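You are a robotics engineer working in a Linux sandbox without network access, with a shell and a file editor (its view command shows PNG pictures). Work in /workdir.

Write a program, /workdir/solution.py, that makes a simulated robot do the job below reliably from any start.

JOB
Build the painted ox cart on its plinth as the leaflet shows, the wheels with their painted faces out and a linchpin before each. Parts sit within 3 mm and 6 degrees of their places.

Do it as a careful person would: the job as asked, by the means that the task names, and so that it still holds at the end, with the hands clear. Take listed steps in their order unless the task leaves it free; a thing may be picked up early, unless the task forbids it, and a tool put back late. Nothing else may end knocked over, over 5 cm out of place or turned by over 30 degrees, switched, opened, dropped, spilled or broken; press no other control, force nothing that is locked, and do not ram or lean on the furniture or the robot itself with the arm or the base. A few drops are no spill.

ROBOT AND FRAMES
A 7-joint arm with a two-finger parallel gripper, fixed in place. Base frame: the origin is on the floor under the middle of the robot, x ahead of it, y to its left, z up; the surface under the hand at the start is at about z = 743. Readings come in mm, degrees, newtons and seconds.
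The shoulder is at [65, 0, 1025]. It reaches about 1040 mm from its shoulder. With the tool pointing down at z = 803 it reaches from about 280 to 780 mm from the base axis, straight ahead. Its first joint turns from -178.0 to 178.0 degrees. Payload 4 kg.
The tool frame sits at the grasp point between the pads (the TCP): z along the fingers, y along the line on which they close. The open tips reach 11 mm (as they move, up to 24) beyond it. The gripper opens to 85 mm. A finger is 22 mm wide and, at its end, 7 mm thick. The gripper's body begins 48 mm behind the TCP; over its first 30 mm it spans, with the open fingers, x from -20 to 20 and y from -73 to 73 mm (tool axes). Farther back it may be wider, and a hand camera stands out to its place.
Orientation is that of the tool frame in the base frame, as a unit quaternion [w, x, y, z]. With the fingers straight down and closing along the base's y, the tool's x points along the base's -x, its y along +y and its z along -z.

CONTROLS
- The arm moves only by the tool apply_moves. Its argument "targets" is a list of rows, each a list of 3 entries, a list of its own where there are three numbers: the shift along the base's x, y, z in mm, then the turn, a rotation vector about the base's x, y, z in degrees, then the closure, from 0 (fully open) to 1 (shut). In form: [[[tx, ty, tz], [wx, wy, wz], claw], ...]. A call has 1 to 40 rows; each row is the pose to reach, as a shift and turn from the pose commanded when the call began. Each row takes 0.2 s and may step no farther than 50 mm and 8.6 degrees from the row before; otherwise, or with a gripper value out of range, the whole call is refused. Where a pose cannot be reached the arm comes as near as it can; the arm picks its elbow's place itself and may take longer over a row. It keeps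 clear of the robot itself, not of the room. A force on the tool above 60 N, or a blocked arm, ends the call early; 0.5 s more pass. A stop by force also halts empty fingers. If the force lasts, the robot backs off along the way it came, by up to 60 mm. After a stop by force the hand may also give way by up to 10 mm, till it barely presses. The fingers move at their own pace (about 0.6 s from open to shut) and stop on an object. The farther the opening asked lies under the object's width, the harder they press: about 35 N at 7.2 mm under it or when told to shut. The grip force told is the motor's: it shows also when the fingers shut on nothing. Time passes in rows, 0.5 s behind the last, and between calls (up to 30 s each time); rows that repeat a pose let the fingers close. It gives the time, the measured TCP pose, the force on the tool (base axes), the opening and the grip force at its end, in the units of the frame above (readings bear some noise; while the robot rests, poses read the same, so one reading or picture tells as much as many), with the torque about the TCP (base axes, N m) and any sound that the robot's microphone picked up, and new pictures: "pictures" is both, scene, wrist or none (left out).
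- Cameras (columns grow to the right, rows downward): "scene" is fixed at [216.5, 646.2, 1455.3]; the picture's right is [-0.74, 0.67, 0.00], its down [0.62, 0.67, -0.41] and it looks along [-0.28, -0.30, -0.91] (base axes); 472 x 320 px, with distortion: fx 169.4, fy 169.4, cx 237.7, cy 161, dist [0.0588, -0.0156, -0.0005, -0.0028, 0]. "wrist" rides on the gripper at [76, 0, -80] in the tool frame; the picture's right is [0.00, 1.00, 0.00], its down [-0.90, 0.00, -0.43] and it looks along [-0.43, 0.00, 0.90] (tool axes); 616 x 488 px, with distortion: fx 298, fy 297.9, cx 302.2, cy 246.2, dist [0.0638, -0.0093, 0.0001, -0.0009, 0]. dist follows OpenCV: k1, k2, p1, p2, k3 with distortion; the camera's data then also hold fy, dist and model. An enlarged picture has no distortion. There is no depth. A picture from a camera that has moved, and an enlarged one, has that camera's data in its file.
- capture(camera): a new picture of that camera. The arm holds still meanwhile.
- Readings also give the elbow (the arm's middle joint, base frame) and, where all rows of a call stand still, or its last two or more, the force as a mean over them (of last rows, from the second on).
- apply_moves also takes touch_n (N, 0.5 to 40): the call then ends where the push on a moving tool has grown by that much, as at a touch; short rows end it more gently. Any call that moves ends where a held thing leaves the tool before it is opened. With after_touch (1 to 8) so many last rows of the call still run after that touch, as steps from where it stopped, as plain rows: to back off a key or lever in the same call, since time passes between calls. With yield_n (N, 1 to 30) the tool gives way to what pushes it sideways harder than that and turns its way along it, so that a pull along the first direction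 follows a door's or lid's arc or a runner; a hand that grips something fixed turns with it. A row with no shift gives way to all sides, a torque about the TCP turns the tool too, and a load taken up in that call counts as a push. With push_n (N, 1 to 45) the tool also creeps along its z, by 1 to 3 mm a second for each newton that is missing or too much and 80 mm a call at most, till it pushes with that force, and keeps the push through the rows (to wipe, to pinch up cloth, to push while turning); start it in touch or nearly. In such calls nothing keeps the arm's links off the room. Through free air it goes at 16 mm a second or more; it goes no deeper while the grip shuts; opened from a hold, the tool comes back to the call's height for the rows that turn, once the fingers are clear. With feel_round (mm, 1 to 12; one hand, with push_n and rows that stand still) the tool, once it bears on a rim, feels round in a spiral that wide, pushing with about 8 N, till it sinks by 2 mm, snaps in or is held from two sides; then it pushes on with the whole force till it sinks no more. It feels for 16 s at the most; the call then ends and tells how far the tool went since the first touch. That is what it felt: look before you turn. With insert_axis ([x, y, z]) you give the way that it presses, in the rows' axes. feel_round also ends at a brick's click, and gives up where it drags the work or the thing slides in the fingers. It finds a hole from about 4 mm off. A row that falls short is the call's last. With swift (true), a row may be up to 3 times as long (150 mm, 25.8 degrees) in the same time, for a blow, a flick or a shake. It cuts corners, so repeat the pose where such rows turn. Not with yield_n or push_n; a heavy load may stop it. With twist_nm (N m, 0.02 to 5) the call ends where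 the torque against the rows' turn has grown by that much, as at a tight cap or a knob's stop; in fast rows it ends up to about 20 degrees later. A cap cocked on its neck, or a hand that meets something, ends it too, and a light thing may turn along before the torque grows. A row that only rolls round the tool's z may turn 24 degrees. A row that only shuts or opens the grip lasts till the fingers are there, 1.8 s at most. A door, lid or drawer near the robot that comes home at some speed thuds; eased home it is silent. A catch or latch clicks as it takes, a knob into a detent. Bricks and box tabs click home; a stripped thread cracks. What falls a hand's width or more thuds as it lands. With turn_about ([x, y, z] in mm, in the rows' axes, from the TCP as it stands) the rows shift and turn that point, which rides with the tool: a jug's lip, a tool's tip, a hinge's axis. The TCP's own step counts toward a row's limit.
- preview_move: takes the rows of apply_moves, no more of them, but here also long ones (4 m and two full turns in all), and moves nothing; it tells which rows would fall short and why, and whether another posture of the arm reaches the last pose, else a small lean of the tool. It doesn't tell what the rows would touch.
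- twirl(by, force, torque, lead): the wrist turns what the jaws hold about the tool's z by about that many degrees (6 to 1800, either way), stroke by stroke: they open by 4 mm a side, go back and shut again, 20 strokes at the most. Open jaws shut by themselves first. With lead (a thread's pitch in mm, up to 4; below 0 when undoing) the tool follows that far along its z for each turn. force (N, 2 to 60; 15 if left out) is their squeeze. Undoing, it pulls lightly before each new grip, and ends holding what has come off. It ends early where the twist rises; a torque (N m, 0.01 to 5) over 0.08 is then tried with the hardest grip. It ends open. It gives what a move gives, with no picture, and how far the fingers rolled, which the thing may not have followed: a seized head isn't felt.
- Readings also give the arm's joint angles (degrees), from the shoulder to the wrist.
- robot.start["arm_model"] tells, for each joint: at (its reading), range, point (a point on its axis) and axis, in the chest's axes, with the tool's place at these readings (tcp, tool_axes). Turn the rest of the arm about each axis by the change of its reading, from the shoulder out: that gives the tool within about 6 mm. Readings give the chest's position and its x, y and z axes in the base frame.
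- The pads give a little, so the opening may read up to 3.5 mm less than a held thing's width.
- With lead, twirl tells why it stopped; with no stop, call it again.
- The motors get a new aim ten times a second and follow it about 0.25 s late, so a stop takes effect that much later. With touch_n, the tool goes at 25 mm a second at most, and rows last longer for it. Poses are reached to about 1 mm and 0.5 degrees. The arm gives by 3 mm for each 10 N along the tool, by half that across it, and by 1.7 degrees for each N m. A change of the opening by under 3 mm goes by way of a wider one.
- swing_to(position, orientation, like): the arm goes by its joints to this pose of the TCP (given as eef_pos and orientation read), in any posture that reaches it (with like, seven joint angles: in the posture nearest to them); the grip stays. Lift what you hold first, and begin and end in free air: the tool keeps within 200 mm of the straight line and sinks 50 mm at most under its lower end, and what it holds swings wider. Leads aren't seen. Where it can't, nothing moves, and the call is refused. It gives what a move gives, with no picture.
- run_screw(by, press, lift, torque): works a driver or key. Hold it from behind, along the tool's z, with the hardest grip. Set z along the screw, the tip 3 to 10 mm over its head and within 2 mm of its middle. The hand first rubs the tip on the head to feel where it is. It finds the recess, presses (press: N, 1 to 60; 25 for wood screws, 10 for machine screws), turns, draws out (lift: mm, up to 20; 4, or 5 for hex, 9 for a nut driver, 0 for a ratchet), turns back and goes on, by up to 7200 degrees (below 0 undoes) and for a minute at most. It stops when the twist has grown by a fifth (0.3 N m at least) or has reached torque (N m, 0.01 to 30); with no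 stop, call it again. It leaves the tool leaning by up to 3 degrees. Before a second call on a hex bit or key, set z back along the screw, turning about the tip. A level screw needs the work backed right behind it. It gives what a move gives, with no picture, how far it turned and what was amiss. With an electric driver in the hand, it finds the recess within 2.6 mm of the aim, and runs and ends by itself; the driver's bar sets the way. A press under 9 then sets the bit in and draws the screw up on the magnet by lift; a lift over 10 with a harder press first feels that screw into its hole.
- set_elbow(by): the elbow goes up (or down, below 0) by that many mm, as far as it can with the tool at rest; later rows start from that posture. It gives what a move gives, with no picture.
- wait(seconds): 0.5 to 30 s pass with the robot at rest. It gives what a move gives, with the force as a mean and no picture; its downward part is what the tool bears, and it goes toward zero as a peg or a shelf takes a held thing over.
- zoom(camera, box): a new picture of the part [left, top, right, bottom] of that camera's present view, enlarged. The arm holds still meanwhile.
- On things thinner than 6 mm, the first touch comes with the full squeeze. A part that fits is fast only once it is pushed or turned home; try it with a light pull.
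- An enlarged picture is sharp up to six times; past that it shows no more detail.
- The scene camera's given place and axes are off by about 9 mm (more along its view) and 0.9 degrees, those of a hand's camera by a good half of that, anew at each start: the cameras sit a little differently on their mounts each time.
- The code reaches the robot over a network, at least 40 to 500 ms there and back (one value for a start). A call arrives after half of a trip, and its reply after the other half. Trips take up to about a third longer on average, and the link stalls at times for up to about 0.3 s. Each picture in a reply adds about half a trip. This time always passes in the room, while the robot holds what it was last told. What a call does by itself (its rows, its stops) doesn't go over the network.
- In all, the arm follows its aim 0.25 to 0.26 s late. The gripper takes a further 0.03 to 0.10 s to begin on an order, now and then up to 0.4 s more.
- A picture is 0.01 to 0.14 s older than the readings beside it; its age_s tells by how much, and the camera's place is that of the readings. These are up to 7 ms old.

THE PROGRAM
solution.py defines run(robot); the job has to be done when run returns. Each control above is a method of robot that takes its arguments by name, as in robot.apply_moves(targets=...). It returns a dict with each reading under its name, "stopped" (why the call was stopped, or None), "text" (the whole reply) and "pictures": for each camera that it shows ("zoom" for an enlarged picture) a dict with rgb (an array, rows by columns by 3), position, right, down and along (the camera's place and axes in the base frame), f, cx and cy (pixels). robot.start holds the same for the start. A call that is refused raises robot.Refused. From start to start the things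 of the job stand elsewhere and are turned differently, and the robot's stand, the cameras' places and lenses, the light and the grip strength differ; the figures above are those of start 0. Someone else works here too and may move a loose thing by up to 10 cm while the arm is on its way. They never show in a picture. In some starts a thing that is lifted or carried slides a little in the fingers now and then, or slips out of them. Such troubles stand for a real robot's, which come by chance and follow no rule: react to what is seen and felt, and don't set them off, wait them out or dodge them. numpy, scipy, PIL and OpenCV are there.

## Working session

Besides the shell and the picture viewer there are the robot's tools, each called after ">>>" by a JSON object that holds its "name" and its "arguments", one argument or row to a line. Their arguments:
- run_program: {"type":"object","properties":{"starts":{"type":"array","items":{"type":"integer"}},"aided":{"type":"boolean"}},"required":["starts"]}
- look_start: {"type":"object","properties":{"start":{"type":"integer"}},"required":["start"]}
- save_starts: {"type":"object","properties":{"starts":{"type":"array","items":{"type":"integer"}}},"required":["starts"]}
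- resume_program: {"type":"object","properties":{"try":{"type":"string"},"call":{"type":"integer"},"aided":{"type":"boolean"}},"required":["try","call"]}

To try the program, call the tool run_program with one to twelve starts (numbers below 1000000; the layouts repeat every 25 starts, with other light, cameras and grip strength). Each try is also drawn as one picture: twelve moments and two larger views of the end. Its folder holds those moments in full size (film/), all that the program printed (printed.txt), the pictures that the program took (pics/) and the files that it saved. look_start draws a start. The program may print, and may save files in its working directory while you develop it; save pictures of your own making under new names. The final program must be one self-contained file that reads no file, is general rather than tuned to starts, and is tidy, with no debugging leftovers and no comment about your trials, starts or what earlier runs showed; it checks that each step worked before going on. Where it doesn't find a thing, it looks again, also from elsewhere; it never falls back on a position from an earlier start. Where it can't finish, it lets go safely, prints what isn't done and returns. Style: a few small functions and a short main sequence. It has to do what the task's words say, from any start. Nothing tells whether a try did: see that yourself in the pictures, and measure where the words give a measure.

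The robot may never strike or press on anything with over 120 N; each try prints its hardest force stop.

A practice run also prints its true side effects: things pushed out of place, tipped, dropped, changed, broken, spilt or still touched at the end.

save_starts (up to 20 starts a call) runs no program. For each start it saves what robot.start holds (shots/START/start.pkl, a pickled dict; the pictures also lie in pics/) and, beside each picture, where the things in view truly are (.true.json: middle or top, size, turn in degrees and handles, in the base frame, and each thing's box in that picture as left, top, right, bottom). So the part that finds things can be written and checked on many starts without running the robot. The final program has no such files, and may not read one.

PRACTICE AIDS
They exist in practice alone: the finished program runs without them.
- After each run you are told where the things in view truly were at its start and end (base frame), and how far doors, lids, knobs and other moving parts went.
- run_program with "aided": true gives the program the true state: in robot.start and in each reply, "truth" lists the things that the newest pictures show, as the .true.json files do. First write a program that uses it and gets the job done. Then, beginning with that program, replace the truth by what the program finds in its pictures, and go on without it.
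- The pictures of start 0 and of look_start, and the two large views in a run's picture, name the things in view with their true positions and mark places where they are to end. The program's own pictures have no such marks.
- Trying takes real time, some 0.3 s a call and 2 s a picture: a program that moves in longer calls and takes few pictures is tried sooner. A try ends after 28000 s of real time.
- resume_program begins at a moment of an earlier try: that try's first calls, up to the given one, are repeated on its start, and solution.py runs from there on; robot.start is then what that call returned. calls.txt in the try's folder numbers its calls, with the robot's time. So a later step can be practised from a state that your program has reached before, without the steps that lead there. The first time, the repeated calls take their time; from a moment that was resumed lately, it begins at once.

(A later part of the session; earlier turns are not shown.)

>>> {"name": "run_program", "arguments": {
  "starts": [0,3,4,5,8,12,13,15,16,17,1,2],
  "aided": true
}}

```text
start 0: the program ran to its end; ended at 986 s after 471 calls; force stops 0; side effects: none; picture: runs/023_start0/film.png
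truly, at the start (base frame, mm): cart plinth middle [322.0, 379.0, 805.0], turned -44.0 degrees; cart axle middle [580.0, 370.0, 760.0], turned -129.0 degrees; cart pole middle [415.0, 294.0, 750.0], turned -42.0 degrees; cart bed middle [599.0, 81.0, 768.0], turned 64.0 degrees; cart wheel middle [163.0, 495.0, 804.0], turned 130.0 degrees; cart wheel middle [414.0, 140.0, 804.0], turned 156.0 degrees; linchpin middle [181.0, 406.0, 749.0], turned -133.0 degrees; linchpin middle [250.0, 523.0, 749.0], turned 61.0 degrees; grooved stake middle [-39.0, 535.0, 796.0], turned -29.0 degrees; grooved stake middle [-16.0, 577.0, 796.0], turned -29.0 degrees; grooved stake middle [4.0, 512.0, 796.0], turned -29.0 degrees; grooved stake middle [27.0, 554.0, 796.0], turned -29.0 degrees; long cart board middle [125.0, 715.0, 778.0], turned -32.0 degrees; short cart board middle [78.0, 641.0, 778.0], turned -32.0 degrees; long cart board middle [148.0, 753.0, 778.0], turned -32.0 degrees; short cart board middle [101.0, 678.0, 778.0], turned -32.0 degrees
truly, at the end (base frame, mm): cart plinth middle [322.0, 379.0, 805.0], turned -44.0 degrees; cart pole middle [318.0, 376.0, 837.0], turned -44.0 degrees; cart bed middle [375.0, 436.0, 869.0], turned -43.0 degrees; cart wheel middle [326.0, 482.0, 819.0], turned -132.0 degrees; cart wheel middle [424.0, 390.0, 819.0], turned 46.0 degrees; grooved stake middle [295.0, 416.0, 887.0], turned -43.0 degrees; grooved stake middle [389.0, 517.0, 887.0], turned -44.0 degrees; grooved stake middle [361.0, 355.0, 887.0], turned -42.0 degrees; grooved stake middle [455.0, 456.0, 887.0], turned -44.0 degrees; long cart board middle [408.0, 405.0, 890.0], turned 47.0 degrees; short cart board middle [422.0, 486.0, 890.0], turned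 -42.0 degrees; long cart board middle [342.0, 466.0, 890.0], turned -133.0 degrees; short cart board middle [327.0, 385.0, 890.0], turned 137.0 degrees; ox yoke middle [231.0, 283.0, 850.0], turned 137.0 degrees; wheel rest middle [165.0, 492.0, 755.0], turned -50.0 degrees; wheel rest middle [412.0, 141.0, 755.0], turned -24.0 degrees

start 3: the program ran to its end; ended at 1124 s after 519 calls; force stops 0; side effects: none; picture: runs/023_start3/film.png
truly, at the start (base frame, mm): cart plinth middle [495.0, 404.0, 805.0], turned -42.0 degrees; cart axle middle [699.0, 311.0, 760.0], turned -110.0 degrees; cart pole middle [569.0, 295.0, 750.0], turned -45.0 degrees; cart bed middle [768.0, 99.0, 768.0], turned 155.0 degrees; cart wheel middle [280.0, 477.0, 804.0], turned 151.0 degrees; cart wheel middle [575.0, 156.0, 804.0], turned 136.0 degrees; linchpin middle [25.0, 559.0, 749.0], turned -9.0 degrees; linchpin middle [397.0, 540.0, 749.0], turned -157.0 degrees; grooved stake middle [113.0, 580.0, 796.0], turned -40.0 degrees; grooved stake middle [144.0, 616.0, 796.0], turned -40.0 degrees; grooved stake middle [150.0, 549.0, 796.0], turned -40.0 degrees; grooved stake middle [181.0, 585.0, 796.0], turned -40.0 degrees; long cart board middle [290.0, 710.0, 778.0], turned -47.0 degrees; short cart board middle [225.0, 650.0, 778.0], turned -47.0 degrees; long cart board middle [322.0, 740.0, 778.0], turned -47.0 degrees; short cart board middle [257.0, 680.0, 778.0], turned -47.0 degrees
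truly, at the end (base frame, mm): cart plinth middle [495.0, 397.0, 805.0], turned -42.0 degrees; cart pole middle [492.0, 393.0, 837.0], turned -42.0 degrees; cart bed middle [547.0, 454.0, 869.0], turned 138.0 degrees; cart wheel middle [498.0, 499.0, 819.0], turned 47.0 degrees; linchpin middle [485.0, 510.0, 827.0], turned 64.0 degrees; grooved stake middle [468.0, 433.0, 887.0], turned -42.0 degrees; grooved stake middle [560.0, 535.0, 887.0], turned 48.0 degrees; grooved stake middle [534.0, 373.0, 887.0], turned -42.0 degrees; grooved stake middle [627.0, 475.0, 887.0], turned 48.0 degrees; long cart board middle [580.0, 424.0, 890.0], turned -132.0 degrees; short cart board middle [593.0, 505.0, 890.0], turned -42.0 degrees; long cart board middle [513.0, 484.0, 890.0], turned -132.0 degrees; short cart board middle [501.0, 403.0, 890.0], turned 138.0 degrees; ox yoke middle [407.0, 299.0, 850.0], turned -43.0 degrees; wheel rest middle [573.0, 158.0, 755.0], turned -44.0 degrees; wheel rest middle [283.0, 475.0, 755.0], turned -29.0 degrees
Setback: a part slipped out of the fingers.
Looking for the wheel.
Setback: the plinth is not where it was.
Looking for the plinth.

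start 4: the program ran to its end; ended at 1053 s after 500 calls; force stops 0; side effects: none; picture: runs/023_start4/film.png
truly, at the start (base frame, mm): cart plinth middle [394.0, 394.0, 805.0], turned -45.0 degrees; cart axle middle [627.0, 273.0, 760.0], turned 55.0 degrees; cart pole middle [514.0, 320.0, 750.0], turned -36.0 degrees; cart bed middle [661.0, 136.0, 768.0], turned 148.0 degrees; cart wheel middle [182.0, 444.0, 804.0], turned 131.0 degrees; cart wheel middle [481.0, 159.0, 804.0], turned 132.0 degrees; linchpin middle [339.0, 547.0, 749.0], turned -25.0 degrees; linchpin middle [213.0, 378.0, 749.0], turned -160.0 degrees; grooved stake middle [15.0, 589.0, 796.0], turned -36.0 degrees; grooved stake middle [43.0, 627.0, 796.0], turned -36.0 degrees; grooved stake middle [54.0, 560.0, 796.0], turned -36.0 degrees; grooved stake middle [82.0, 599.0, 796.0], turned -36.0 degrees; long cart board middle [275.0, 710.0, 778.0], turned -15.0 degrees; short cart board middle [253.0, 625.0, 778.0], turned -15.0 degrees; long cart board middle [286.0, 752.0, 778.0], turned -15.0 degrees; short cart board middle [264.0, 667.0, 778.0], turned -15.0 degrees
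truly, at the end (base frame, mm): cart plinth middle [394.0, 394.0, 805.0], turned -45.0 degrees; cart pole middle [391.0, 391.0, 837.0], turned -45.0 degrees; cart bed middle [448.0, 449.0, 869.0], turned -45.0 degrees; cart wheel middle [401.0, 498.0, 819.0], turned 43.0 degrees; cart wheel middle [496.0, 401.0, 819.0], turned 43.0 degrees; grooved stake middle [368.0, 433.0, 887.0], turned -45.0 degrees; grooved stake middle [466.0, 530.0, 887.0], turned -46.0 degrees; grooved stake middle [431.0, 369.0, 887.0], turned -45.0 degrees; grooved stake middle [529.0, 465.0, 887.0], turned -45.0 degrees; long cart board middle [480.0, 417.0, 890.0], turned 45.0 degrees; short cart board middle [498.0, 497.0, 890.0], turned -46.0 degrees; long cart board middle [418.0, 482.0, 890.0], turned -136.0 degrees; short cart board middle [399.0, 401.0, 890.0], turned 134.0 degrees; ox yoke middle [301.0, 301.0, 850.0], turned 135.0 degrees; wheel rest middle [184.0, 442.0, 755.0], turned -49.0 degrees; wheel rest middle [478.0, 162.0, 755.0], turned -48.0 degrees
Setback: the fingers did not get hold of the linchpin.
Looking for the linchpin.

start 5: the program ran to its end; ended at 1229 s after 496 calls; force stops 0; side effects: none; picture: runs/023_start5/film.png
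truly, at the start (base frame, mm): cart plinth middle [546.0, 332.0, 805.0], turned 136.0 degrees; cart axle middle [719.0, 187.0, 760.0], turned 30.0 degrees; cart pole middle [584.0, 186.0, 750.0], turned -47.0 degrees; cart bed middle [787.0, -13.0, 768.0], turned -109.0 degrees; cart wheel middle [299.0, 314.0, 804.0], turned 126.0 degrees; cart wheel middle [576.0, 46.0, 804.0], turned 110.0 degrees; linchpin middle [209.0, 403.0, 749.0], turned -19.0 degrees; linchpin middle [466.0, 491.0, 749.0], turned -123.0 degrees; grooved stake middle [151.0, 563.0, 796.0], turned -43.0 degrees; grooved stake middle [183.0, 598.0, 796.0], turned -43.0 degrees; grooved stake middle [186.0, 531.0, 796.0], turned -43.0 degrees; grooved stake middle [219.0, 566.0, 796.0], turned -43.0 degrees; long cart board middle [368.0, 659.0, 778.0], turned -56.0 degrees; short cart board middle [295.0, 609.0, 778.0], turned -56.0 degrees; long cart board middle [404.0, 684.0, 778.0], turned -56.0 degrees; short cart board middle [331.0, 634.0, 778.0], turned -56.0 degrees
truly, at the end (base frame, mm): cart plinth middle [540.0, 327.0, 805.0], turned 136.0 degrees; cart axle middle [487.0, 271.0, 827.0], turned 136.0 degrees; cart pole middle [544.0, 331.0, 837.0], turned 136.0 degrees; cart bed middle [487.0, 271.0, 869.0], turned -44.0 degrees; cart wheel middle [535.0, 225.0, 819.0], turned 46.0 degrees; cart wheel middle [438.0, 318.0, 819.0], turned -136.0 degrees; linchpin middle [427.0, 329.0, 827.0], turned 49.0 degrees; linchpin middle [548.0, 213.0, 827.0], turned 168.0 degrees; grooved stake middle [567.0, 290.0, 887.0], turned 137.0 degrees; grooved stake middle [472.0, 190.0, 887.0], turned 136.0 degrees; grooved stake middle [502.0, 352.0, 887.0], turned 136.0 degrees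; grooved stake middle [407.0, 253.0, 887.0], turned 136.0 degrees; long cart board middle [455.0, 303.0, 890.0], turned 46.0 degrees; short cart board middle [439.0, 221.0, 890.0], turned 136.0 degrees; long cart board middle [520.0, 240.0, 890.0], turned -134.0 degrees; short cart board middle [534.0, 321.0, 890.0], turned -44.0 degrees

start 8: the program ran to its end; ended at 1115 s after 506 calls; force stops 0; side effects: none; picture: runs/023_start8/film.png
truly, at the start (base frame, mm): cart plinth middle [530.0, 362.0, 805.0], turned -43.0 degrees; cart axle middle [695.0, 262.0, 760.0], turned 25.0 degrees; cart pole middle [598.0, 262.0, 750.0], turned -44.0 degrees; cart bed middle [775.0, 147.0, 768.0], turned 130.0 degrees; cart wheel middle [283.0, 410.0, 804.0], turned 125.0 degrees; cart wheel middle [601.0, 88.0, 804.0], turned 151.0 degrees; linchpin middle [427.0, 499.0, 749.0], turned -112.0 degrees; linchpin middle [196.0, 734.0, 749.0], turned -67.0 degrees; grooved stake middle [125.0, 509.0, 796.0], turned -36.0 degrees; grooved stake middle [153.0, 548.0, 796.0], turned -36.0 degrees; grooved stake middle [164.0, 481.0, 796.0], turned -36.0 degrees; grooved stake middle [192.0, 520.0, 796.0], turned -36.0 degrees; long cart board middle [351.0, 634.0, 778.0], turned -33.0 degrees; short cart board middle [302.0, 561.0, 778.0], turned -33.0 degrees; long cart board middle [375.0, 671.0, 778.0], turned -33.0 degrees; short cart board middle [326.0, 597.0, 778.0], turned -33.0 degrees
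truly, at the end (base frame, mm): cart plinth middle [548.0, 431.0, 805.0], turned -45.0 degrees; cart axle middle [603.0, 485.0, 827.0], turned 135.0 degrees; cart pole middle [544.0, 427.0, 837.0], turned -45.0 degrees; cart bed middle [603.0, 485.0, 869.0], turned 135.0 degrees; cart wheel middle [555.0, 533.0, 819.0], turned 45.0 degrees; cart wheel middle [650.0, 437.0, 819.0], turned 44.0 degrees; linchpin middle [543.0, 544.0, 827.0], turned 60.0 degrees; grooved stake middle [522.0, 468.0, 887.0], turned -45.0 degrees; grooved stake middle [620.0, 565.0, 887.0], turned 45.0 degrees; grooved stake middle [585.0, 404.0, 887.0], turned -45.0 degrees; grooved stake middle [683.0, 502.0, 887.0], turned 45.0 degrees; long cart board middle [633.0, 453.0, 890.0], turned -135.0 degrees; short cart board middle [651.0, 533.0, 890.0], turned -45.0 degrees; long cart board middle [570.0, 516.0, 890.0], turned -135.0 degrees; short cart board middle [553.0, 436.0, 890.0], turned 135.0 degrees; ox yoke middle [454.0, 337.0, 850.0], turned 135.0 degrees
Setback: the plinth is not where it was.
Looking for the plinth.
Setback: the plinth is not where it was.
Looking for the plinth.

start 12: the program ran to its end; ended at 879 s after 434 calls; force stops 0; side effects: none; picture: runs/023_start12/film.png
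truly, at the start (base frame, mm): cart plinth middle [376.0, 361.0, 805.0], turned -41.0 degrees; cart axle middle [577.0, 254.0, 760.0], turned -126.0 degrees; cart pole middle [489.0, 277.0, 750.0], turned -46.0 degrees; cart bed middle [691.0, 74.0, 768.0], turned 60.0 degrees; cart wheel middle [244.0, 462.0, 804.0], turned 135.0 degrees; cart wheel middle [447.0, 128.0, 804.0], turned 131.0 degrees; linchpin middle [305.0, 544.0, 749.0], turned -26.0 degrees; linchpin middle [281.0, 576.0, 749.0], turned 147.0 degrees; grooved stake middle [-16.0, 537.0, 796.0], turned -45.0 degrees; grooved stake middle [18.0, 571.0, 796.0], turned -45.0 degrees; grooved stake middle [17.0, 503.0, 796.0], turned -45.0 degrees; grooved stake middle [52.0, 537.0, 796.0], turned -45.0 degrees; long cart board middle [164.0, 646.0, 778.0], turned -43.0 degrees; short cart board middle [103.0, 582.0, 778.0], turned -43.0 degrees; long cart board middle [194.0, 678.0, 778.0], turned -43.0 degrees; short cart board middle [133.0, 614.0, 778.0], turned -43.0 degrees
truly, at the end (base frame, mm): cart plinth middle [376.0, 361.0, 805.0], turned -41.0 degrees; cart pole middle [373.0, 357.0, 837.0], turned -41.0 degrees; cart bed middle [426.0, 420.0, 869.0], turned -40.0 degrees; cart wheel middle [375.0, 463.0, 819.0], turned -130.0 degrees; cart wheel middle [478.0, 376.0, 819.0], turned 50.0 degrees; grooved stake middle [347.0, 396.0, 887.0], turned -40.0 degrees; grooved stake middle [416.0, 338.0, 887.0], turned -42.0 degrees; grooved stake middle [437.0, 501.0, 887.0], turned -40.0 degrees; grooved stake middle [506.0, 443.0, 887.0], turned -40.0 degrees; long cart board middle [461.0, 391.0, 890.0], turned 50.0 degrees; short cart board middle [472.0, 472.0, 890.0], turned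 -40.0 degrees; long cart board middle [393.0, 449.0, 890.0], turned 50.0 degrees; short cart board middle [382.0, 367.0, 890.0], turned 140.0 degrees; ox yoke middle [290.0, 260.0, 850.0], turned 139.0 degrees; wheel rest middle [246.0, 460.0, 755.0], turned -45.0 degrees; wheel rest middle [445.0, 130.0, 755.0], turned -49.0 degrees

start 13: the program ran to its end; ended at 1004 s after 527 calls; force stops 0; side effects: none; picture: runs/023_start13/film.png
truly, at the start (base frame, mm): cart plinth middle [488.0, 395.0, 805.0], turned -53.0 degrees; cart axle middle [629.0, 269.0, 760.0], turned 45.0 degrees; cart pole middle [527.0, 227.0, 750.0], turned -48.0 degrees; cart bed middle [696.0, 161.0, 768.0], turned -117.0 degrees; cart wheel middle [281.0, 499.0, 804.0], turned 146.0 degrees; cart wheel middle [532.0, 97.0, 804.0], turned 111.0 degrees; linchpin middle [175.0, 431.0, 749.0], turned 153.0 degrees; linchpin middle [233.0, 338.0, 749.0], turned -64.0 degrees; grooved stake middle [64.0, 582.0, 796.0], turned -36.0 degrees; grooved stake middle [92.0, 620.0, 796.0], turned -36.0 degrees; grooved stake middle [103.0, 553.0, 796.0], turned -36.0 degrees; grooved stake middle [131.0, 592.0, 796.0], turned -36.0 degrees; long cart board middle [273.0, 709.0, 778.0], turned -55.0 degrees; short cart board middle [201.0, 659.0, 778.0], turned -55.0 degrees; long cart board middle [310.0, 734.0, 778.0], turned -55.0 degrees; short cart board middle [237.0, 684.0, 778.0], turned -55.0 degrees
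truly, at the end (base frame, mm): cart plinth middle [488.0, 392.0, 805.0], turned -52.0 degrees; cart pole middle [483.0, 388.0, 837.0], turned -52.0 degrees; cart bed middle [548.0, 439.0, 869.0], turned -52.0 degrees; cart wheel middle [507.0, 492.0, 819.0], turned -142.0 degrees; cart wheel middle [589.0, 386.0, 819.0], turned -142.0 degrees; grooved stake middle [466.0, 432.0, 887.0], turned -52.0 degrees; grooved stake middle [575.0, 517.0, 887.0], turned 38.0 degrees; grooved stake middle [521.0, 361.0, 887.0], turned -52.0 degrees; grooved stake middle [630.0, 446.0, 887.0], turned 38.0 degrees; long cart board middle [575.0, 403.0, 890.0], turned -142.0 degrees; short cart board middle [602.0, 481.0, 890.0], turned -52.0 degrees; long cart board middle [520.0, 474.0, 890.0], turned -142.0 degrees; short cart board middle [494.0, 396.0, 890.0], turned 128.0 degrees; ox yoke middle [384.0, 310.0, 850.0], turned -52.0 degrees; wheel rest middle [283.0, 497.0, 755.0], turned -34.0 degrees; wheel rest middle [531.0, 100.0, 755.0], turned -69.0 degrees
Looking for the linchpin.

start 15: the program ran to its end; ended at 1883 s after 831 calls; force stops 0; side effects: none; picture: runs/023_start15/film.png
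truly, at the start (base frame, mm): cart plinth middle [508.0, -76.0, 805.0], turned -84.0 degrees; cart axle middle [715.0, -422.0, 760.0], turned 73.0 degrees; cart pole middle [427.0, -210.0, 750.0], turned -92.0 degrees; cart bed middle [465.0, -496.0, 768.0], turned -47.0 degrees; cart wheel middle [350.0, 78.0, 804.0], turned 90.0 degrees; cart wheel middle [413.0, -336.0, 804.0], turned 103.0 degrees; linchpin middle [339.0, 140.0, 749.0], turned -152.0 degrees; linchpin middle [711.0, 168.0, 749.0], turned 167.0 degrees; grooved stake middle [309.0, 301.0, 796.0], turned -79.0 degrees; grooved stake middle [357.0, 311.0, 796.0], turned -79.0 degrees; grooved stake middle [319.0, 254.0, 796.0], turned -79.0 degrees; grooved stake middle [366.0, 264.0, 796.0], turned -79.0 degrees; long cart board middle [562.0, 239.0, 778.0], turned -97.0 degrees; short cart board middle [475.0, 249.0, 778.0], turned -97.0 degrees; long cart board middle [606.0, 234.0, 778.0], turned -97.0 degrees; short cart board middle [518.0, 244.0, 778.0], turned -97.0 degrees
truly, at the end (base frame, mm): cart plinth middle [503.0, -79.0, 805.0], turned -83.0 degrees; cart pole middle [498.0, -80.0, 837.0], turned -83.0 degrees; cart bed middle [580.0, -71.0, 869.0], turned -84.0 degrees; cart wheel middle [573.0, -4.0, 819.0], turned 5.0 degrees; cart wheel middle [588.0, -138.0, 819.0], turned 5.0 degrees; linchpin middle [571.0, 13.0, 827.0], turned -25.0 degrees; grooved stake middle [507.0, -34.0, 887.0], turned -84.0 degrees; grooved stake middle [644.0, -19.0, 887.0], turned -83.0 degrees; grooved stake middle [516.0, -123.0, 887.0], turned -84.0 degrees; grooved stake middle [654.0, -108.0, 887.0], turned -84.0 degrees; long cart board middle [585.0, -116.0, 890.0], turned 6.0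 degrees; short cart board middle [649.0, -63.0, 890.0], turned -84.0 degrees; long cart board middle [575.0, -26.0, 890.0], turned 6.0 degrees; short cart board middle [512.0, -78.0, 890.0], turned 96.0 degrees; ox yoke middle [372.0, -95.0, 850.0], turned -83.0 degrees; wheel rest middle [350.0, 75.0, 755.0], turned -90.0 degrees
Looking for the bed.
Looking for the bed.
Looking for the bed.
Looking for the bed.
Looking for the bed.
Setback: a part slipped out of the fingers.
Looking for the wheel.
Setback: the yoke is not where it was.
Looking for the yoke.
Setback: a part slipped out of the fingers.
Looking for the linchpin.
Setback: a part slipped out of the fingers.
Looking for the linchpin.
Setback: a part slipped out of the fingers.
Looking for the long board.

start 16: the program ran to its end; ended at 1138 s after 478 calls; force stops 0; side effects: none; picture: runs/023_start16/film.png
truly, at the start (base frame, mm): cart plinth middle [545.0, -117.0, 805.0], turned -90.0 degrees; cart axle middle [632.0, -320.0, 760.0], turned -6.0 degrees; cart pole middle [475.0, -244.0, 750.0], turned -88.0 degrees; cart bed middle [645.0, -517.0, 768.0], turned -96.0 degrees; cart wheel middle [414.0, 50.0, 804.0], turned 87.0 degrees; cart wheel middle [409.0, -364.0, 804.0], turned 80.0 degrees; linchpin middle [357.0, 333.0, 749.0], turned 91.0 degrees; linchpin middle [513.0, 12.0, 749.0], turned -88.0 degrees; grooved stake middle [424.0, 267.0, 796.0], turned -115.0 degrees; grooved stake middle [468.0, 247.0, 796.0], turned -115.0 degrees; grooved stake middle [404.0, 224.0, 796.0], turned -115.0 degrees; grooved stake middle [447.0, 203.0, 796.0], turned -115.0 degrees; long cart board middle [702.0, 225.0, 778.0], turned -81.0 degrees; short cart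 board middle [615.0, 210.0, 778.0], turned -81.0 degrees; long cart board middle [745.0, 232.0, 778.0], turned -81.0 degrees; short cart board middle [658.0, 217.0, 778.0], turned -81.0 degrees
truly, at the end (base frame, mm): cart plinth middle [542.0, -115.0, 805.0], turned -90.0 degrees; cart pole middle [536.0, -116.0, 837.0], turned -90.0 degrees; cart bed middle [619.0, -116.0, 869.0], turned 90.0 degrees; cart wheel middle [619.0, -49.0, 819.0], turned -2.0 degrees; cart wheel middle [619.0, -183.0, 819.0], turned -2.0 degrees; grooved stake middle [550.0, -71.0, 887.0], turned -90.0 degrees; grooved stake middle [688.0, -71.0, 887.0], turned -90.0 degrees; grooved stake middle [550.0, -161.0, 887.0], turned -90.0 degrees; grooved stake middle [688.0, -161.0, 887.0], turned -90.0 degrees; long cart board middle [619.0, -162.0, 890.0], turned 0.0 degrees; short cart board middle [688.0, -117.0, 890.0], turned -90.0 degrees; long cart board middle [619.0, -71.0, 890.0], turned -180.0 degrees; short cart board middle [550.0, -116.0, 890.0], turned 90.0 degrees; ox yoke middle [409.0, -116.0, 850.0], turned 90.0 degrees; wheel rest middle [413.0, 48.0, 755.0], turned -93.0 degrees; wheel rest middle [410.0, -361.0, 755.0], turned -100.0 degrees
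Setback: a part slipped out of the fingers.
Looking for the yoke.

start 17: the program ran to its end; ended at 1226 s after 520 calls; force stops 0; side effects: none; picture: runs/023_start17/film.png
truly, at the start (base frame, mm): cart plinth middle [540.0, 320.0, 805.0], turned -43.0 degrees; cart axle middle [750.0, 88.0, 760.0], turned -48.0 degrees; cart pole middle [632.0, 200.0, 750.0], turned -45.0 degrees; cart bed middle [873.0, 187.0, 768.0], turned -175.0 degrees; cart wheel middle [320.0, 363.0, 804.0], turned 148.0 degrees; cart wheel middle [598.0, 66.0, 804.0], turned 149.0 degrees; linchpin middle [227.0, 320.0, 749.0], turned 84.0 degrees; linchpin middle [400.0, 415.0, 749.0], turned 64.0 degrees; grooved stake middle [137.0, 503.0, 796.0], turned -47.0 degrees; grooved stake middle [172.0, 536.0, 796.0], turned -47.0 degrees; grooved stake middle [170.0, 468.0, 796.0], turned -47.0 degrees; grooved stake middle [205.0, 501.0, 796.0], turned -47.0 degrees; long cart board middle [330.0, 607.0, 778.0], turned -35.0 degrees; short cart board middle [279.0, 535.0, 778.0], turned -35.0 degrees; long cart board middle [355.0, 642.0, 778.0], turned -35.0 degrees; short cart board middle [304.0, 571.0, 778.0], turned -35.0 degrees
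truly, at the end (base frame, mm): cart plinth middle [538.0, 318.0, 805.0], turned -43.0 degrees; cart pole middle [534.0, 314.0, 837.0], turned -43.0 degrees; cart bed middle [591.0, 374.0, 869.0], turned 137.0 degrees; cart wheel middle [542.0, 420.0, 819.0], turned 46.0 degrees; cart wheel middle [640.0, 328.0, 819.0], turned -133.0 degrees; grooved stake middle [510.0, 354.0, 887.0], turned -43.0 degrees; grooved stake middle [605.0, 455.0, 887.0], turned 47.0 degrees; grooved stake middle [576.0, 293.0, 887.0], turned -43.0 degrees; grooved stake middle [671.0, 393.0, 887.0], turned -133.0 degrees; long cart board middle [623.0, 342.0, 890.0], turned 47.0 degrees; short cart board middle [637.0, 424.0, 890.0], turned 137.0 degrees; long cart board middle [558.0, 404.0, 890.0], turned -133.0 degrees; short cart board middle [543.0, 324.0, 890.0], turned 137.0 degrees; ox yoke middle [447.0, 222.0, 850.0], turned 137.0 degrees; wheel rest middle [323.0, 361.0, 755.0], turned -32.0 degrees; wheel rest middle [596.0, 68.0, 755.0], turned -31.0 degrees
Setback: the yoke does not go home.

start 1: the program ran to its end; ended at 981 s after 454 calls; force stops 0; side effects: none; picture: runs/023_start1/film.png
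truly, at the start (base frame, mm): cart plinth middle [430.0, 288.0, 805.0], turned -45.0 degrees; cart axle middle [650.0, 248.0, 760.0], turned 43.0 degrees; cart pole middle [589.0, 256.0, 750.0], turned -48.0 degrees; cart bed middle [796.0, 61.0, 768.0], turned 26.0 degrees; cart wheel middle [276.0, 351.0, 804.0], turned 149.0 degrees; cart wheel middle [573.0, 52.0, 804.0], turned 169.0 degrees; linchpin middle [39.0, 556.0, 749.0], turned 99.0 degrees; linchpin middle [221.0, 263.0, 749.0], turned 134.0 degrees; grooved stake middle [76.0, 453.0, 796.0], turned -35.0 degrees; grooved stake middle [104.0, 492.0, 796.0], turned -35.0 degrees; grooved stake middle [116.0, 425.0, 796.0], turned -35.0 degrees; grooved stake middle [143.0, 465.0, 796.0], turned -35.0 degrees; long cart board middle [326.0, 640.0, 778.0], turned -15.0 degrees; short cart board middle [304.0, 555.0, 778.0], turned -15.0 degrees; long cart board middle [338.0, 683.0, 778.0], turned -15.0 degrees; short cart board middle [315.0, 598.0, 778.0], turned -15.0 degrees
truly, at the end (base frame, mm): cart plinth middle [430.0, 288.0, 805.0], turned -45.0 degrees; cart pole middle [426.0, 285.0, 837.0], turned -45.0 degrees; cart bed middle [484.0, 343.0, 869.0], turned 135.0 degrees; cart wheel middle [437.0, 390.0, 819.0], turned -134.0 degrees; cart wheel middle [532.0, 295.0, 819.0], turned -134.0 degrees; linchpin middle [424.0, 402.0, 827.0], turned 44.0 degrees; grooved stake middle [404.0, 325.0, 887.0], turned -45.0 degrees; grooved stake middle [501.0, 423.0, 887.0], turned -45.0 degrees; grooved stake middle [468.0, 262.0, 887.0], turned -44.0 degrees; grooved stake middle [565.0, 360.0, 887.0], turned -44.0 degrees; long cart board middle [516.0, 310.0, 890.0], turned 45.0 degrees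; short cart board middle [532.0, 392.0, 890.0], turned -45.0 degrees; long cart board middle [452.0, 374.0, 890.0], turned -135.0 degrees; short cart board middle [435.0, 294.0, 890.0], turned 135.0 degrees; ox yoke middle [336.0, 195.0, 850.0], turned 135.0 degrees; wheel rest middle [278.0, 349.0, 755.0], turned -31.0 degrees
Setback: the axle is not where it was.
Looking for the axle.

start 2: the program ran to its end; ended at 943 s after 453 calls; force stops 0; side effects: none; picture: runs/023_start2/film.png
truly, at the start (base frame, mm): cart plinth middle [455.0, -60.0, 805.0], turned -88.0 degrees; cart axle middle [490.0, -371.0, 760.0], turned -95.0 degrees; cart pole middle [522.0, -226.0, 750.0], turned -94.0 degrees; cart bed middle [601.0, -421.0, 768.0], turned -170.0 degrees; cart wheel middle [339.0, 110.0, 804.0], turned 78.0 degrees; cart wheel middle [380.0, -336.0, 804.0], turned 107.0 degrees; linchpin middle [442.0, 60.0, 749.0], turned -81.0 degrees; linchpin middle [667.0, 20.0, 749.0], turned -1.0 degrees; grooved stake middle [348.0, 312.0, 796.0], turned -71.0 degrees; grooved stake middle [393.0, 328.0, 796.0], turned -71.0 degrees; grooved stake middle [363.0, 266.0, 796.0], turned -71.0 degrees; grooved stake middle [409.0, 282.0, 796.0], turned -71.0 degrees; long cart board middle [599.0, 283.0, 778.0], turned -92.0 degrees; short cart board middle [511.0, 285.0, 778.0], turned -92.0 degrees; long cart board middle [643.0, 282.0, 778.0], turned -92.0 degrees; short cart board middle [555.0, 284.0, 778.0], turned -92.0 degrees
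truly, at the end (base frame, mm): cart plinth middle [454.0, -59.0, 805.0], turned -87.0 degrees; cart pole middle [449.0, -59.0, 837.0], turned -87.0 degrees; cart bed middle [531.0, -55.0, 869.0], turned 93.0 degrees; cart wheel middle [528.0, 12.0, 819.0], turned 3.0 degrees; cart wheel middle [534.0, -122.0, 819.0], turned -177.0 degrees; grooved stake middle [460.0, -13.0, 887.0], turned -88.0 degrees; grooved stake middle [598.0, -7.0, 887.0], turned -88.0 degrees; grooved stake middle [464.0, -103.0, 887.0], turned -87.0 degrees; grooved stake middle [602.0, -97.0, 887.0], turned -88.0 degrees; long cart board middle [533.0, -100.0, 890.0], turned 2.0 degrees; short cart board middle [599.0, -53.0, 890.0], turned -87.0 degrees; long cart board middle [529.0, -10.0, 890.0], turned 3.0 degrees; short cart board middle [461.0, -58.0, 890.0], turned 93.0 degrees; ox yoke middle [322.0, -64.0, 850.0], turned -87.0 degrees; wheel rest middle [339.0, 107.0, 755.0], turned -102.0 degrees; wheel rest middle [379.0, -333.0, 755.0], turned -73.0 degrees
```

```bash
cd /workdir && ls && wc -l src/* dev/* && cat mk.sh lg.sh
```

```text
__pycache__
dev
e1.py
explib.py
lg.sh
mk.sh
mont.py
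montage.py
old
pics
runs
shots
solution.py
src
start0
tab.py
tab2.py
tmp
    79 src/10_geom.py
   212 src/20_shapes.py
   197 src/30_vision.py
   132 src/35_search.py
   147 src/37_locate.py
   121 src/40_arm.py
   297 src/50_bench.py
   306 src/60_plan.py
   220 src/70_build.py
    29 dev/b1.py
    19 dev/b2.py
    28 dev/cal1.py
    12 dev/crop.py
    12 dev/data.py
    18 dev/dr.py
    26 dev/e_drop.py
    41 dev/e_slip.py
    34 dev/eng.py
    18 dev/g1.py
    21 dev/g2.py
    28 dev/g3.py
    24 dev/h1.py
    15 dev/inh.py
    22 dev/l1.py
    12 dev/m2.py
     8 dev/m3.py
     8 dev/map.py
    15 dev/n1.py
    92 dev/overlay.py
    30 dev/p1.py
    15 dev/p2.py
    18 dev/p3.py
    13 dev/p4.py
    14 dev/rect.py
    18 dev/rect2.py
     9 dev/resume.py
     5 dev/s2.pkl
    11 dev/show.py
    26 dev/skip.py
    20 dev/sv.py
    59 dev/t1.py
     9 dev/t2.py
    12 dev/t3.py
    16 dev/t4.py
    20 dev/t5.py
    21 dev/t6.py
    25 dev/t7.py
    14 dev/t8.py
    11 dev/t9.py
    37 dev/tri.py
    35 dev/util.py
     3 dev/v1.py
     7 dev/v2.py
     5 dev/v3.py
     1 dev/x1.pkl
    25 dev/x2.py
  2672 total
#!/bin/bash
cd /workdir; cat src/*.py > solution.py
[ "$1" = final ] || cat dev/overlay.py $1 >> solution.py
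python -m py_compile solution.py && wc -l solution.py
#!/bin/bash
# brief log of a run folder
d=$(ls -d /workdir/runs/$1* | head -1); grep -v "search\| \. \|look\|  fit" $d/log.txt | cut -c1-${2:-200}
```

```bash
cd /workdir && cat src/10_geom* src/20_shapes*
```

```text
"""Builds the painted ox cart on its plinth, in the order of the leaflet.

Every thing on the table has a model made of convex solids. The models are found in the wrist
camera's pictures by colour and fitted to the edges; the same models keep the hand clear of things.
Lengths are in mm, angles in degrees, and poses are 4 x 4 matrices.
"""
import itertools
from functools import cached_property, lru_cache, partial

import cv2
import numpy as np
from scipy.spatial import ConvexHull, cKDTree
from scipy.spatial.transform import Rotation


# ---------------------------------------------------------------- poses

def pose(x=0.0, y=0.0, z=0.0, rx=0.0, ry=0.0, rz=0.0):
    out = np.eye(4)
    out[:3, :3] = Rotation.from_euler("xyz", [rx, ry, rz], degrees=True).as_matrix()
    out[:3, 3] = x, y, z
    return out


def pose_of(position, axes):
    out = np.eye(4)
    out[:3, :3], out[:3, 3] = Rotation.from_matrix(axes).as_matrix(), position
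    return out


def motion(shift=(0, 0, 0), turn=(0, 0, 0), about=(0, 0, 0)):
    """A turn (rotation vector) about a point, then a shift."""
    out = np.eye(4)
    out[:3, :3] = cv2.Rodrigues(np.radians(turn))[0]
    out[:3, 3] = np.add(shift, about) - out[:3, :3] @ about
    return out


def inv(m):
    return np.linalg.inv(m)


def put(m, points):
    return np.asarray(points, float) @ m[:3, :3].T + m[:3, 3]


def turn_between(a, b):
    """The rotation vector, in base axes, that turns pose a into pose b."""
    return Rotation.from_matrix(b[:3, :3] @ a[:3, :3].T).as_rotvec(degrees=True)


def raised(tool, by):
    return motion([0, 0, by]) @ tool


def part_way(a, b, share):
    return motion((b - a)[:3, 3] * share, turn_between(a, b) * share, a[:3, 3]) @ a


def between(a, b, count):
    return [part_way(a, b, share) for share in np.linspace(0, 1, count)]


def length(v):
    return np.linalg.norm(v, axis=-1)


def unit(v):
    return v / np.maximum(length(v), 1e-9)[..., None]


def heading(v):
    return np.degrees(np.arctan2(v[1], v[0]))


def wrap(angle):
    return (angle + 180) % 360 - 180


# ---------------------------------------------------------------- models

PAINTS = dict(table=(92, 125, 122), brown=(95, 58, 46), wood=(185, 133, 100), red=(188, 60, 52),
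              green=(58, 112, 73), orange=(182, 85, 40), rack=(165, 85, 38), sack=(170, 135, 90),
              yellow=(220, 170, 50), brass=(135, 100, 35), blue=(39, 53, 90), tyre=(61, 55, 56),
              hole=(35, 18, 14), white=(185, 172, 170), hand=(35, 35, 38), motley=(150, 120, 90))
PAINT = {name: i for i, name in enumerate(PAINTS)}


class Shape:
    """A union of convex solids, each given as (paint, corner points)."""

    def __init__(self, *solids):
        planes, edges, self.faces = [], [], []
        for paint, corners in solids:
            hull = ConvexHull(corners)
            planes.append(np.unique(hull.equations.round(5), axis=0))
            normal = hull.equations[:, :3]
            self.faces += zip(hull.points[hull.simplices], normal, itertools.repeat(PAINT[paint]))
            for i, side in np.argwhere(hull.neighbors > np.arange(len(normal))[:, None]):
                j = hull.neighbors[i, side]
                if normal[i] @ normal[j] < 0.9999 and paint != "motley":
                    a, b = hull.points[np.delete(hull.simplices[i], side)]
                    count = int(length(b - a) / 1.5) + 1
                    along = a + (np.arange(count)[:, None] + 0.5) / count * (b - a)
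                    edges.append(np.c_[along, np.tile(np.r_[unit(b - a), normal[i], normal[j], PAINT[paint]],
                                                      (count, 1))])
        self.planes = np.vstack(planes)
        self.first = np.cumsum([0] + [len(p) for p in planes[:-1]])
        self.paints = np.array([PAINT[paint] for paint, _ in solids])
        edges = np.vstack(edges)
        self.points, self.along, self.normal_a, self.normal_b = np.split(edges[:, :12], 4, axis=1)
        self.edge_paints = edges[:, 12].astype(int)
        self.corners = np.vstack([corners for _, corners in solids])
        self.low, self.high = self.corners.min(0), self.corners.max(0)
        self.middle, self.radius = (self.low + self.high) / 2, length(self.high - self.low) / 2
        self.sparse = self.points[np.unique(self.points // 5, axis=0, return_index=True)[1]]

    def hit(self, origins, rays):
        """How far along each ray the shape is met (inf if not), and the paint there."""
        gap = -(origins @ self.planes[:, :3].T + self.planes[:, 3])
        rate = rays @ self.planes[:, :3].T + 1e-9
        reach = gap / rate
        enter = np.maximum.reduceat(np.where(rate < 0, reach, -np.inf), self.first, axis=1)
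        leave = np.minimum.reduceat(np.where(rate > 0, reach, np.inf), self.first, axis=1)
        enter[(enter > leave) | (enter < 0)] = np.inf
        return enter.min(1), self.paints[enter.argmin(1)]

    def heights(self, points):
        """How far each point is from the shape (below 0 inside)."""
        return np.maximum.reduceat(points @ self.planes[:, :3].T + self.planes[:, 3], self.first, axis=1).min(1)

    def distance(self, points, limit):
        """The least distance of these points from the shape, up to limit."""
        near = ((points > self.low - limit) & (points < self.high + limit)).all(1)
        return self.heights(points[near]).min(initial=limit)

    @cached_property
    def skin(self):
        """Points strewn evenly over the outside, about the middle: their places, normals and paints."""
        triangles, normals, paints = map(np.array, zip(*self.faces))
        area = length(np.cross(triangles[:, 1] - triangles[:, 0], triangles[:, 2] - triangles[:, 0]))
        face = np.searchsorted(np.cumsum(area) / area.sum(), (np.arange(6000) + 0.5) / 6000)
        points = np.einsum("ij,ijk->ik", np.random.default_rng(0).dirichlet([1, 1, 1], 6000), triangles[face])
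        outer = np.flatnonzero(self.heights(points + 0.02 * normals[face]) > 0)
        outer = outer[np.linspace(0, len(outer) - 1, 240).astype(int)]
        return np.float32(points[outer] - self.middle), np.float32(normals[face[outer]]), paints[face[outer]]


def box(xs, ys, zs):
    return np.array(list(itertools.product(xs, ys, zs)), float)


def bar(x, y, zs, at=(0, 0)):
    return box((at[0] - x, at[0] + x), (at[1] - y, at[1] + y), zs)


def rod(profile, at=pose(), sides=20):
    """A solid of revolution about z from (z, radius) pairs."""
    angle = (np.arange(sides) + 0.5) * 2 * np.pi / sides
    return put(at, [(r * np.cos(a), r * np.sin(a), z) for z, r in profile for a in angle])


def plate(outline, half):
    """An outline in x and z, drawn out to both sides along y."""
    return np.array([(x, y, z) for x, z in outline for y in (-half, half)], float)


def mirrored(*solids):
    return [(paint, corners * [side, 1, 1]) for paint, corners in solids for side in (1, -1)]


def hole(radius, *at, **turn):
    return "hole", rod([(-0.05, radius), (0.05, radius)], pose(*at, **turn))


def slot(x, y, z, at=(0, 0)):
    return "hole", bar(x, y, (z - 0.05, z + 0.05), at)


def peg(x, y, foot, top):
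    return "wood", rod([(foot, 3), (top - 3, 3), (top, 1.5)], pose(x, y))


def board(half, flowers):
    arch = [((half - 6) * t, 50 + 11.5 * np.cos(t * np.pi / 2)) for t in np.linspace(-1, 1, 13)]
    stripes = [(paint, bar(half, 2.5, zs)) for paint, zs in (("blue", (0, 4)), ("white", (4, 8)), ("orange", (8, 50)))]
    return Shape(*stripes, ("orange", plate(arch, 2.5)),
                 *[("motley", rod([(-2.55, r), (2.55, r)], pose(x, 0, 30.5, rx=90), 10)) for x, r in flowers])


FOUR = [(1, 1), (1, -1), (-1, 1), (-1, -1)]
SHAPES = {
    # The plinth's frame is the cart's: on the table under the axle, x along the axle, y to the rear.
    "plinth": Shape(("brown", box((-87.2, 87.2), (-234.2, 79.2), (4, 18))), ("brown", bar(40, 10, (0, 67))),
                    ("brown", bar(8, 8, (0, 87), (0, -210))),
                    peg(-30, 0, 67, 113), peg(30, 0, 67, 113), peg(0, -210, 87, 123)),
    "axle": Shape(("green", bar(58, 10, (0, 20))),
                  *mirrored(("green", box((8.6, 58), (-10, 10), (0, 34))), hole(3.5, 30, 0, 34),
                            ("wood", rod([(58, 6.5), (93, 6.5), (96, 4.5)], pose(z=10, ry=90))),
                            hole(2.8, 84, 0, 16.45))),
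    "pole": Shape(("red", bar(8, 147.5, (0, 14))), hole(3.5, 0, -127.5, 14), hole(3.5, 0, -127.5, 0)),
    "bed": Shape(("orange", bar(56, 80, (0, 16))), *mirrored(hole(3.5, 30, 0, 16)),
                 *[slot(5, 5, 16, (45 * i, 69 * j)) for i, j in FOUR],
                 *[("sack", np.vstack([bar(20 - a, 24.5 - b, zs, (0, y)) for a, b, zs in
                                       ((0, 5, (16, 45)), (5, 0, (16, 45)), (5, 5, (16, 50)))]))
                   for y in (-25, 25)]),
    # The wheel's x is its axis, from the plain face to the painted one.
    "wheel": Shape(("tyre", rod([(0, 55), (12, 55)], pose(ry=90), 48)),
                   ("orange", rod([(-0.05, 53.7), (12.05, 53.7)], pose(ry=90), 48)),
                   ("motley", rod([(12, 50), (12.1, 50)], pose(ry=90))),
                   ("blue", rod([(12, 14), (18, 12)], pose(ry=90))),
                   ("blue", rod([(-0.1, 8), (0, 8)], pose(ry=90)))),
    "linchpin": Shape(("yellow", rod([(0, 5.9), (18.5, 5.9), (20, 4.7)])),
                      ("brass", rod([(-17.7, 0.9), (-15.5, 2.1), (0, 2.1)]))),
    "stake": Shape(("blue", bar(4.5, 4.5, (0, 60))), ("wood", bar(4.5, 4.5, (-14, 0))),
                   ("yellow", rod([(60, 2.5), (63, 4.4), (69, 1.6)], sides=10)),
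                   *[("blue", np.vstack([bar(3, 3, (0, 55), (6 * i, 6 * j)), bar(1.4, 1.4, (59,), (6 * i, 6 * j))]))
                     for i, j in FOUR]),
    "long board": board(63.6, [(0, 19), (39, 12), (-39, 12)]),
    "short board": board(39.8, [(0, 19)]),
    "yoke": Shape(("yellow", bar(8.6, 8, (6, 22))), hole(3.5, 0, 0, 22), *mirrored(
        ("yellow", plate([(8.6, 0), (20, 0), (25, 8), (25, 23), (8.6, 22)], 8)),
        ("yellow", plate([(25, 8), (42, 12), (42, 24.2), (25, 23)], 8)),
        ("yellow", plate([(42, 12), (57, 8), (57, 21), (42, 24.2)], 8)),
        ("yellow", plate([(57, 8), (62, 0), (72, 0), (73.8, 14), (72, 18), (57, 21)], 8)))),
    "wheel rest": Shape(("rack", bar(29.5, 54.5, (0, 24))), slot(7, 40, 24)),
    "stake rack": Shape(("rack", bar(72, 48, (0, 25))), hole(3.3, 48, 24, 25), hole(3.3, 48, -24, 25),
                        *[slot(6, 6, 25, (24 * i - 24, 24 * j)) for i, j in FOUR]),
    "board rack": Shape(("rack", bar(78, 85, (0, 17))), *[slot(67.3, 3.3, 17, (0, y)) for y in (-66, -22, 22, 66)]),
    "tin": Shape(("red", rod([(0, 37.5), (34, 37.5)], sides=32))),
    "leaflet": Shape(("white", plate([(0, 0), (150, 0), (150, 258)], 211))),
    "mast": Shape(("hand", rod([(740, 35), (1600, 35)], pose(-60, 155), 8))),
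}

# What stands together on the table at the start, the one at the bottom first.
WHEEL_IN_REST = [("wheel rest", pose()), ("wheel", pose(-6, 0, 61))]
BOARD_SLOTS = [("short board" if y < 0 else "long board", pose(0, y, 5)) for y in (-66, -22, 22, 66)]
STAKE_SOCKETS = [("stake", pose(24 * i - 24, 24 * j, 25)) for i, j in FOUR]
KITS = [[("plinth", pose())], [("axle", pose())], [("pole", pose())], [("bed", pose())], [("yoke", pose())],
        [("board rack", pose()), *BOARD_SLOTS], [("stake rack", pose()), *STAKE_SOCKETS],
        WHEEL_IN_REST, WHEEL_IN_REST, [("tin", pose())], [("leaflet", pose())]]
SMALL_KITS = [[("linchpin", pose(z=5.9, ry=90))]] * 2


def tip_reach(width):
    """How far the finger tips reach beyond the TCP at this opening."""
    return np.sqrt(57 ** 2 - (width / 2 - 5.5) ** 2) - 32.7


@lru_cache(None)
def hand_shape(width):
    """The gripper, and with some margin its camera and the wrist, in the tool's frame."""
    y, tip = width / 2, tip_reach(width)
    finger = [box((-11, 11), (y, y + 7.5), (tip - 38, tip)), box((-10, 10), (y + 7, y + 13), (tip - 44, tip - 6)),
              np.vstack([box((-19, 19), (y, y + 12), (tip - 43,)), box((-19, 19), (6, 22), (-82,))]),
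              np.vstack([box((-14, 14), (y + 3, y + 14), (tip - 38,)), box((-14, 14), (y + 28,), (tip - 48,)),
                         box((-14, 14), (20, 61 + width / 7), (-64 - width / 5, -75 - width / 5))])]
    body = [bar(20, 20, (-105, -48)), bar(20, 43, (-105, -66)), rod([(-240, 43), (-98, 43)], sides=10),
            rod([(-360, 60), (-250, 60), (-230, 43)], sides=10), box((-60, -30), (-26, 26), (-126, -79)),
            box((30, 81), (-52, 52), (-168, -133)), box((30, 70), (-12, 12), (-130, -100)),
            plate([(56, -91), (87, -76), (103, -107), (71, -122)], 19)]
    return Shape(*[("hand", c * [1, side, 1]) for c in finger for side in (1, -1)], *[("hand", c) for c in body])


class Thing:
    def __init__(self, name, at, shape=None):
        self.name, self.pose, self.shape = name, at, shape or SHAPES[name]

    @property
    def middle(self):
        return put(self.pose, self.shape.middle)


def clearance(a, others, limit=12.0):
    """The gap between a thing and the nearest of the others, up to limit."""
    for b in others:
        if length(a.middle - b.middle) < a.shape.radius + b.shape.radius + limit:
            a_in_b = inv(b.pose) @ a.pose
            limit = min(b.shape.distance(put(a_in_b, a.shape.sparse), limit),
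                        a.shape.distance(put(inv(a_in_b), b.shape.sparse), limit))
    return limit


def lowest(things):
    return min(put(thing.pose, thing.shape.corners)[:, 2].min() for thing in things)


def highest(things):
    return max(put(thing.pose, thing.shape.corners)[:, 2].max() for thing in things)
```

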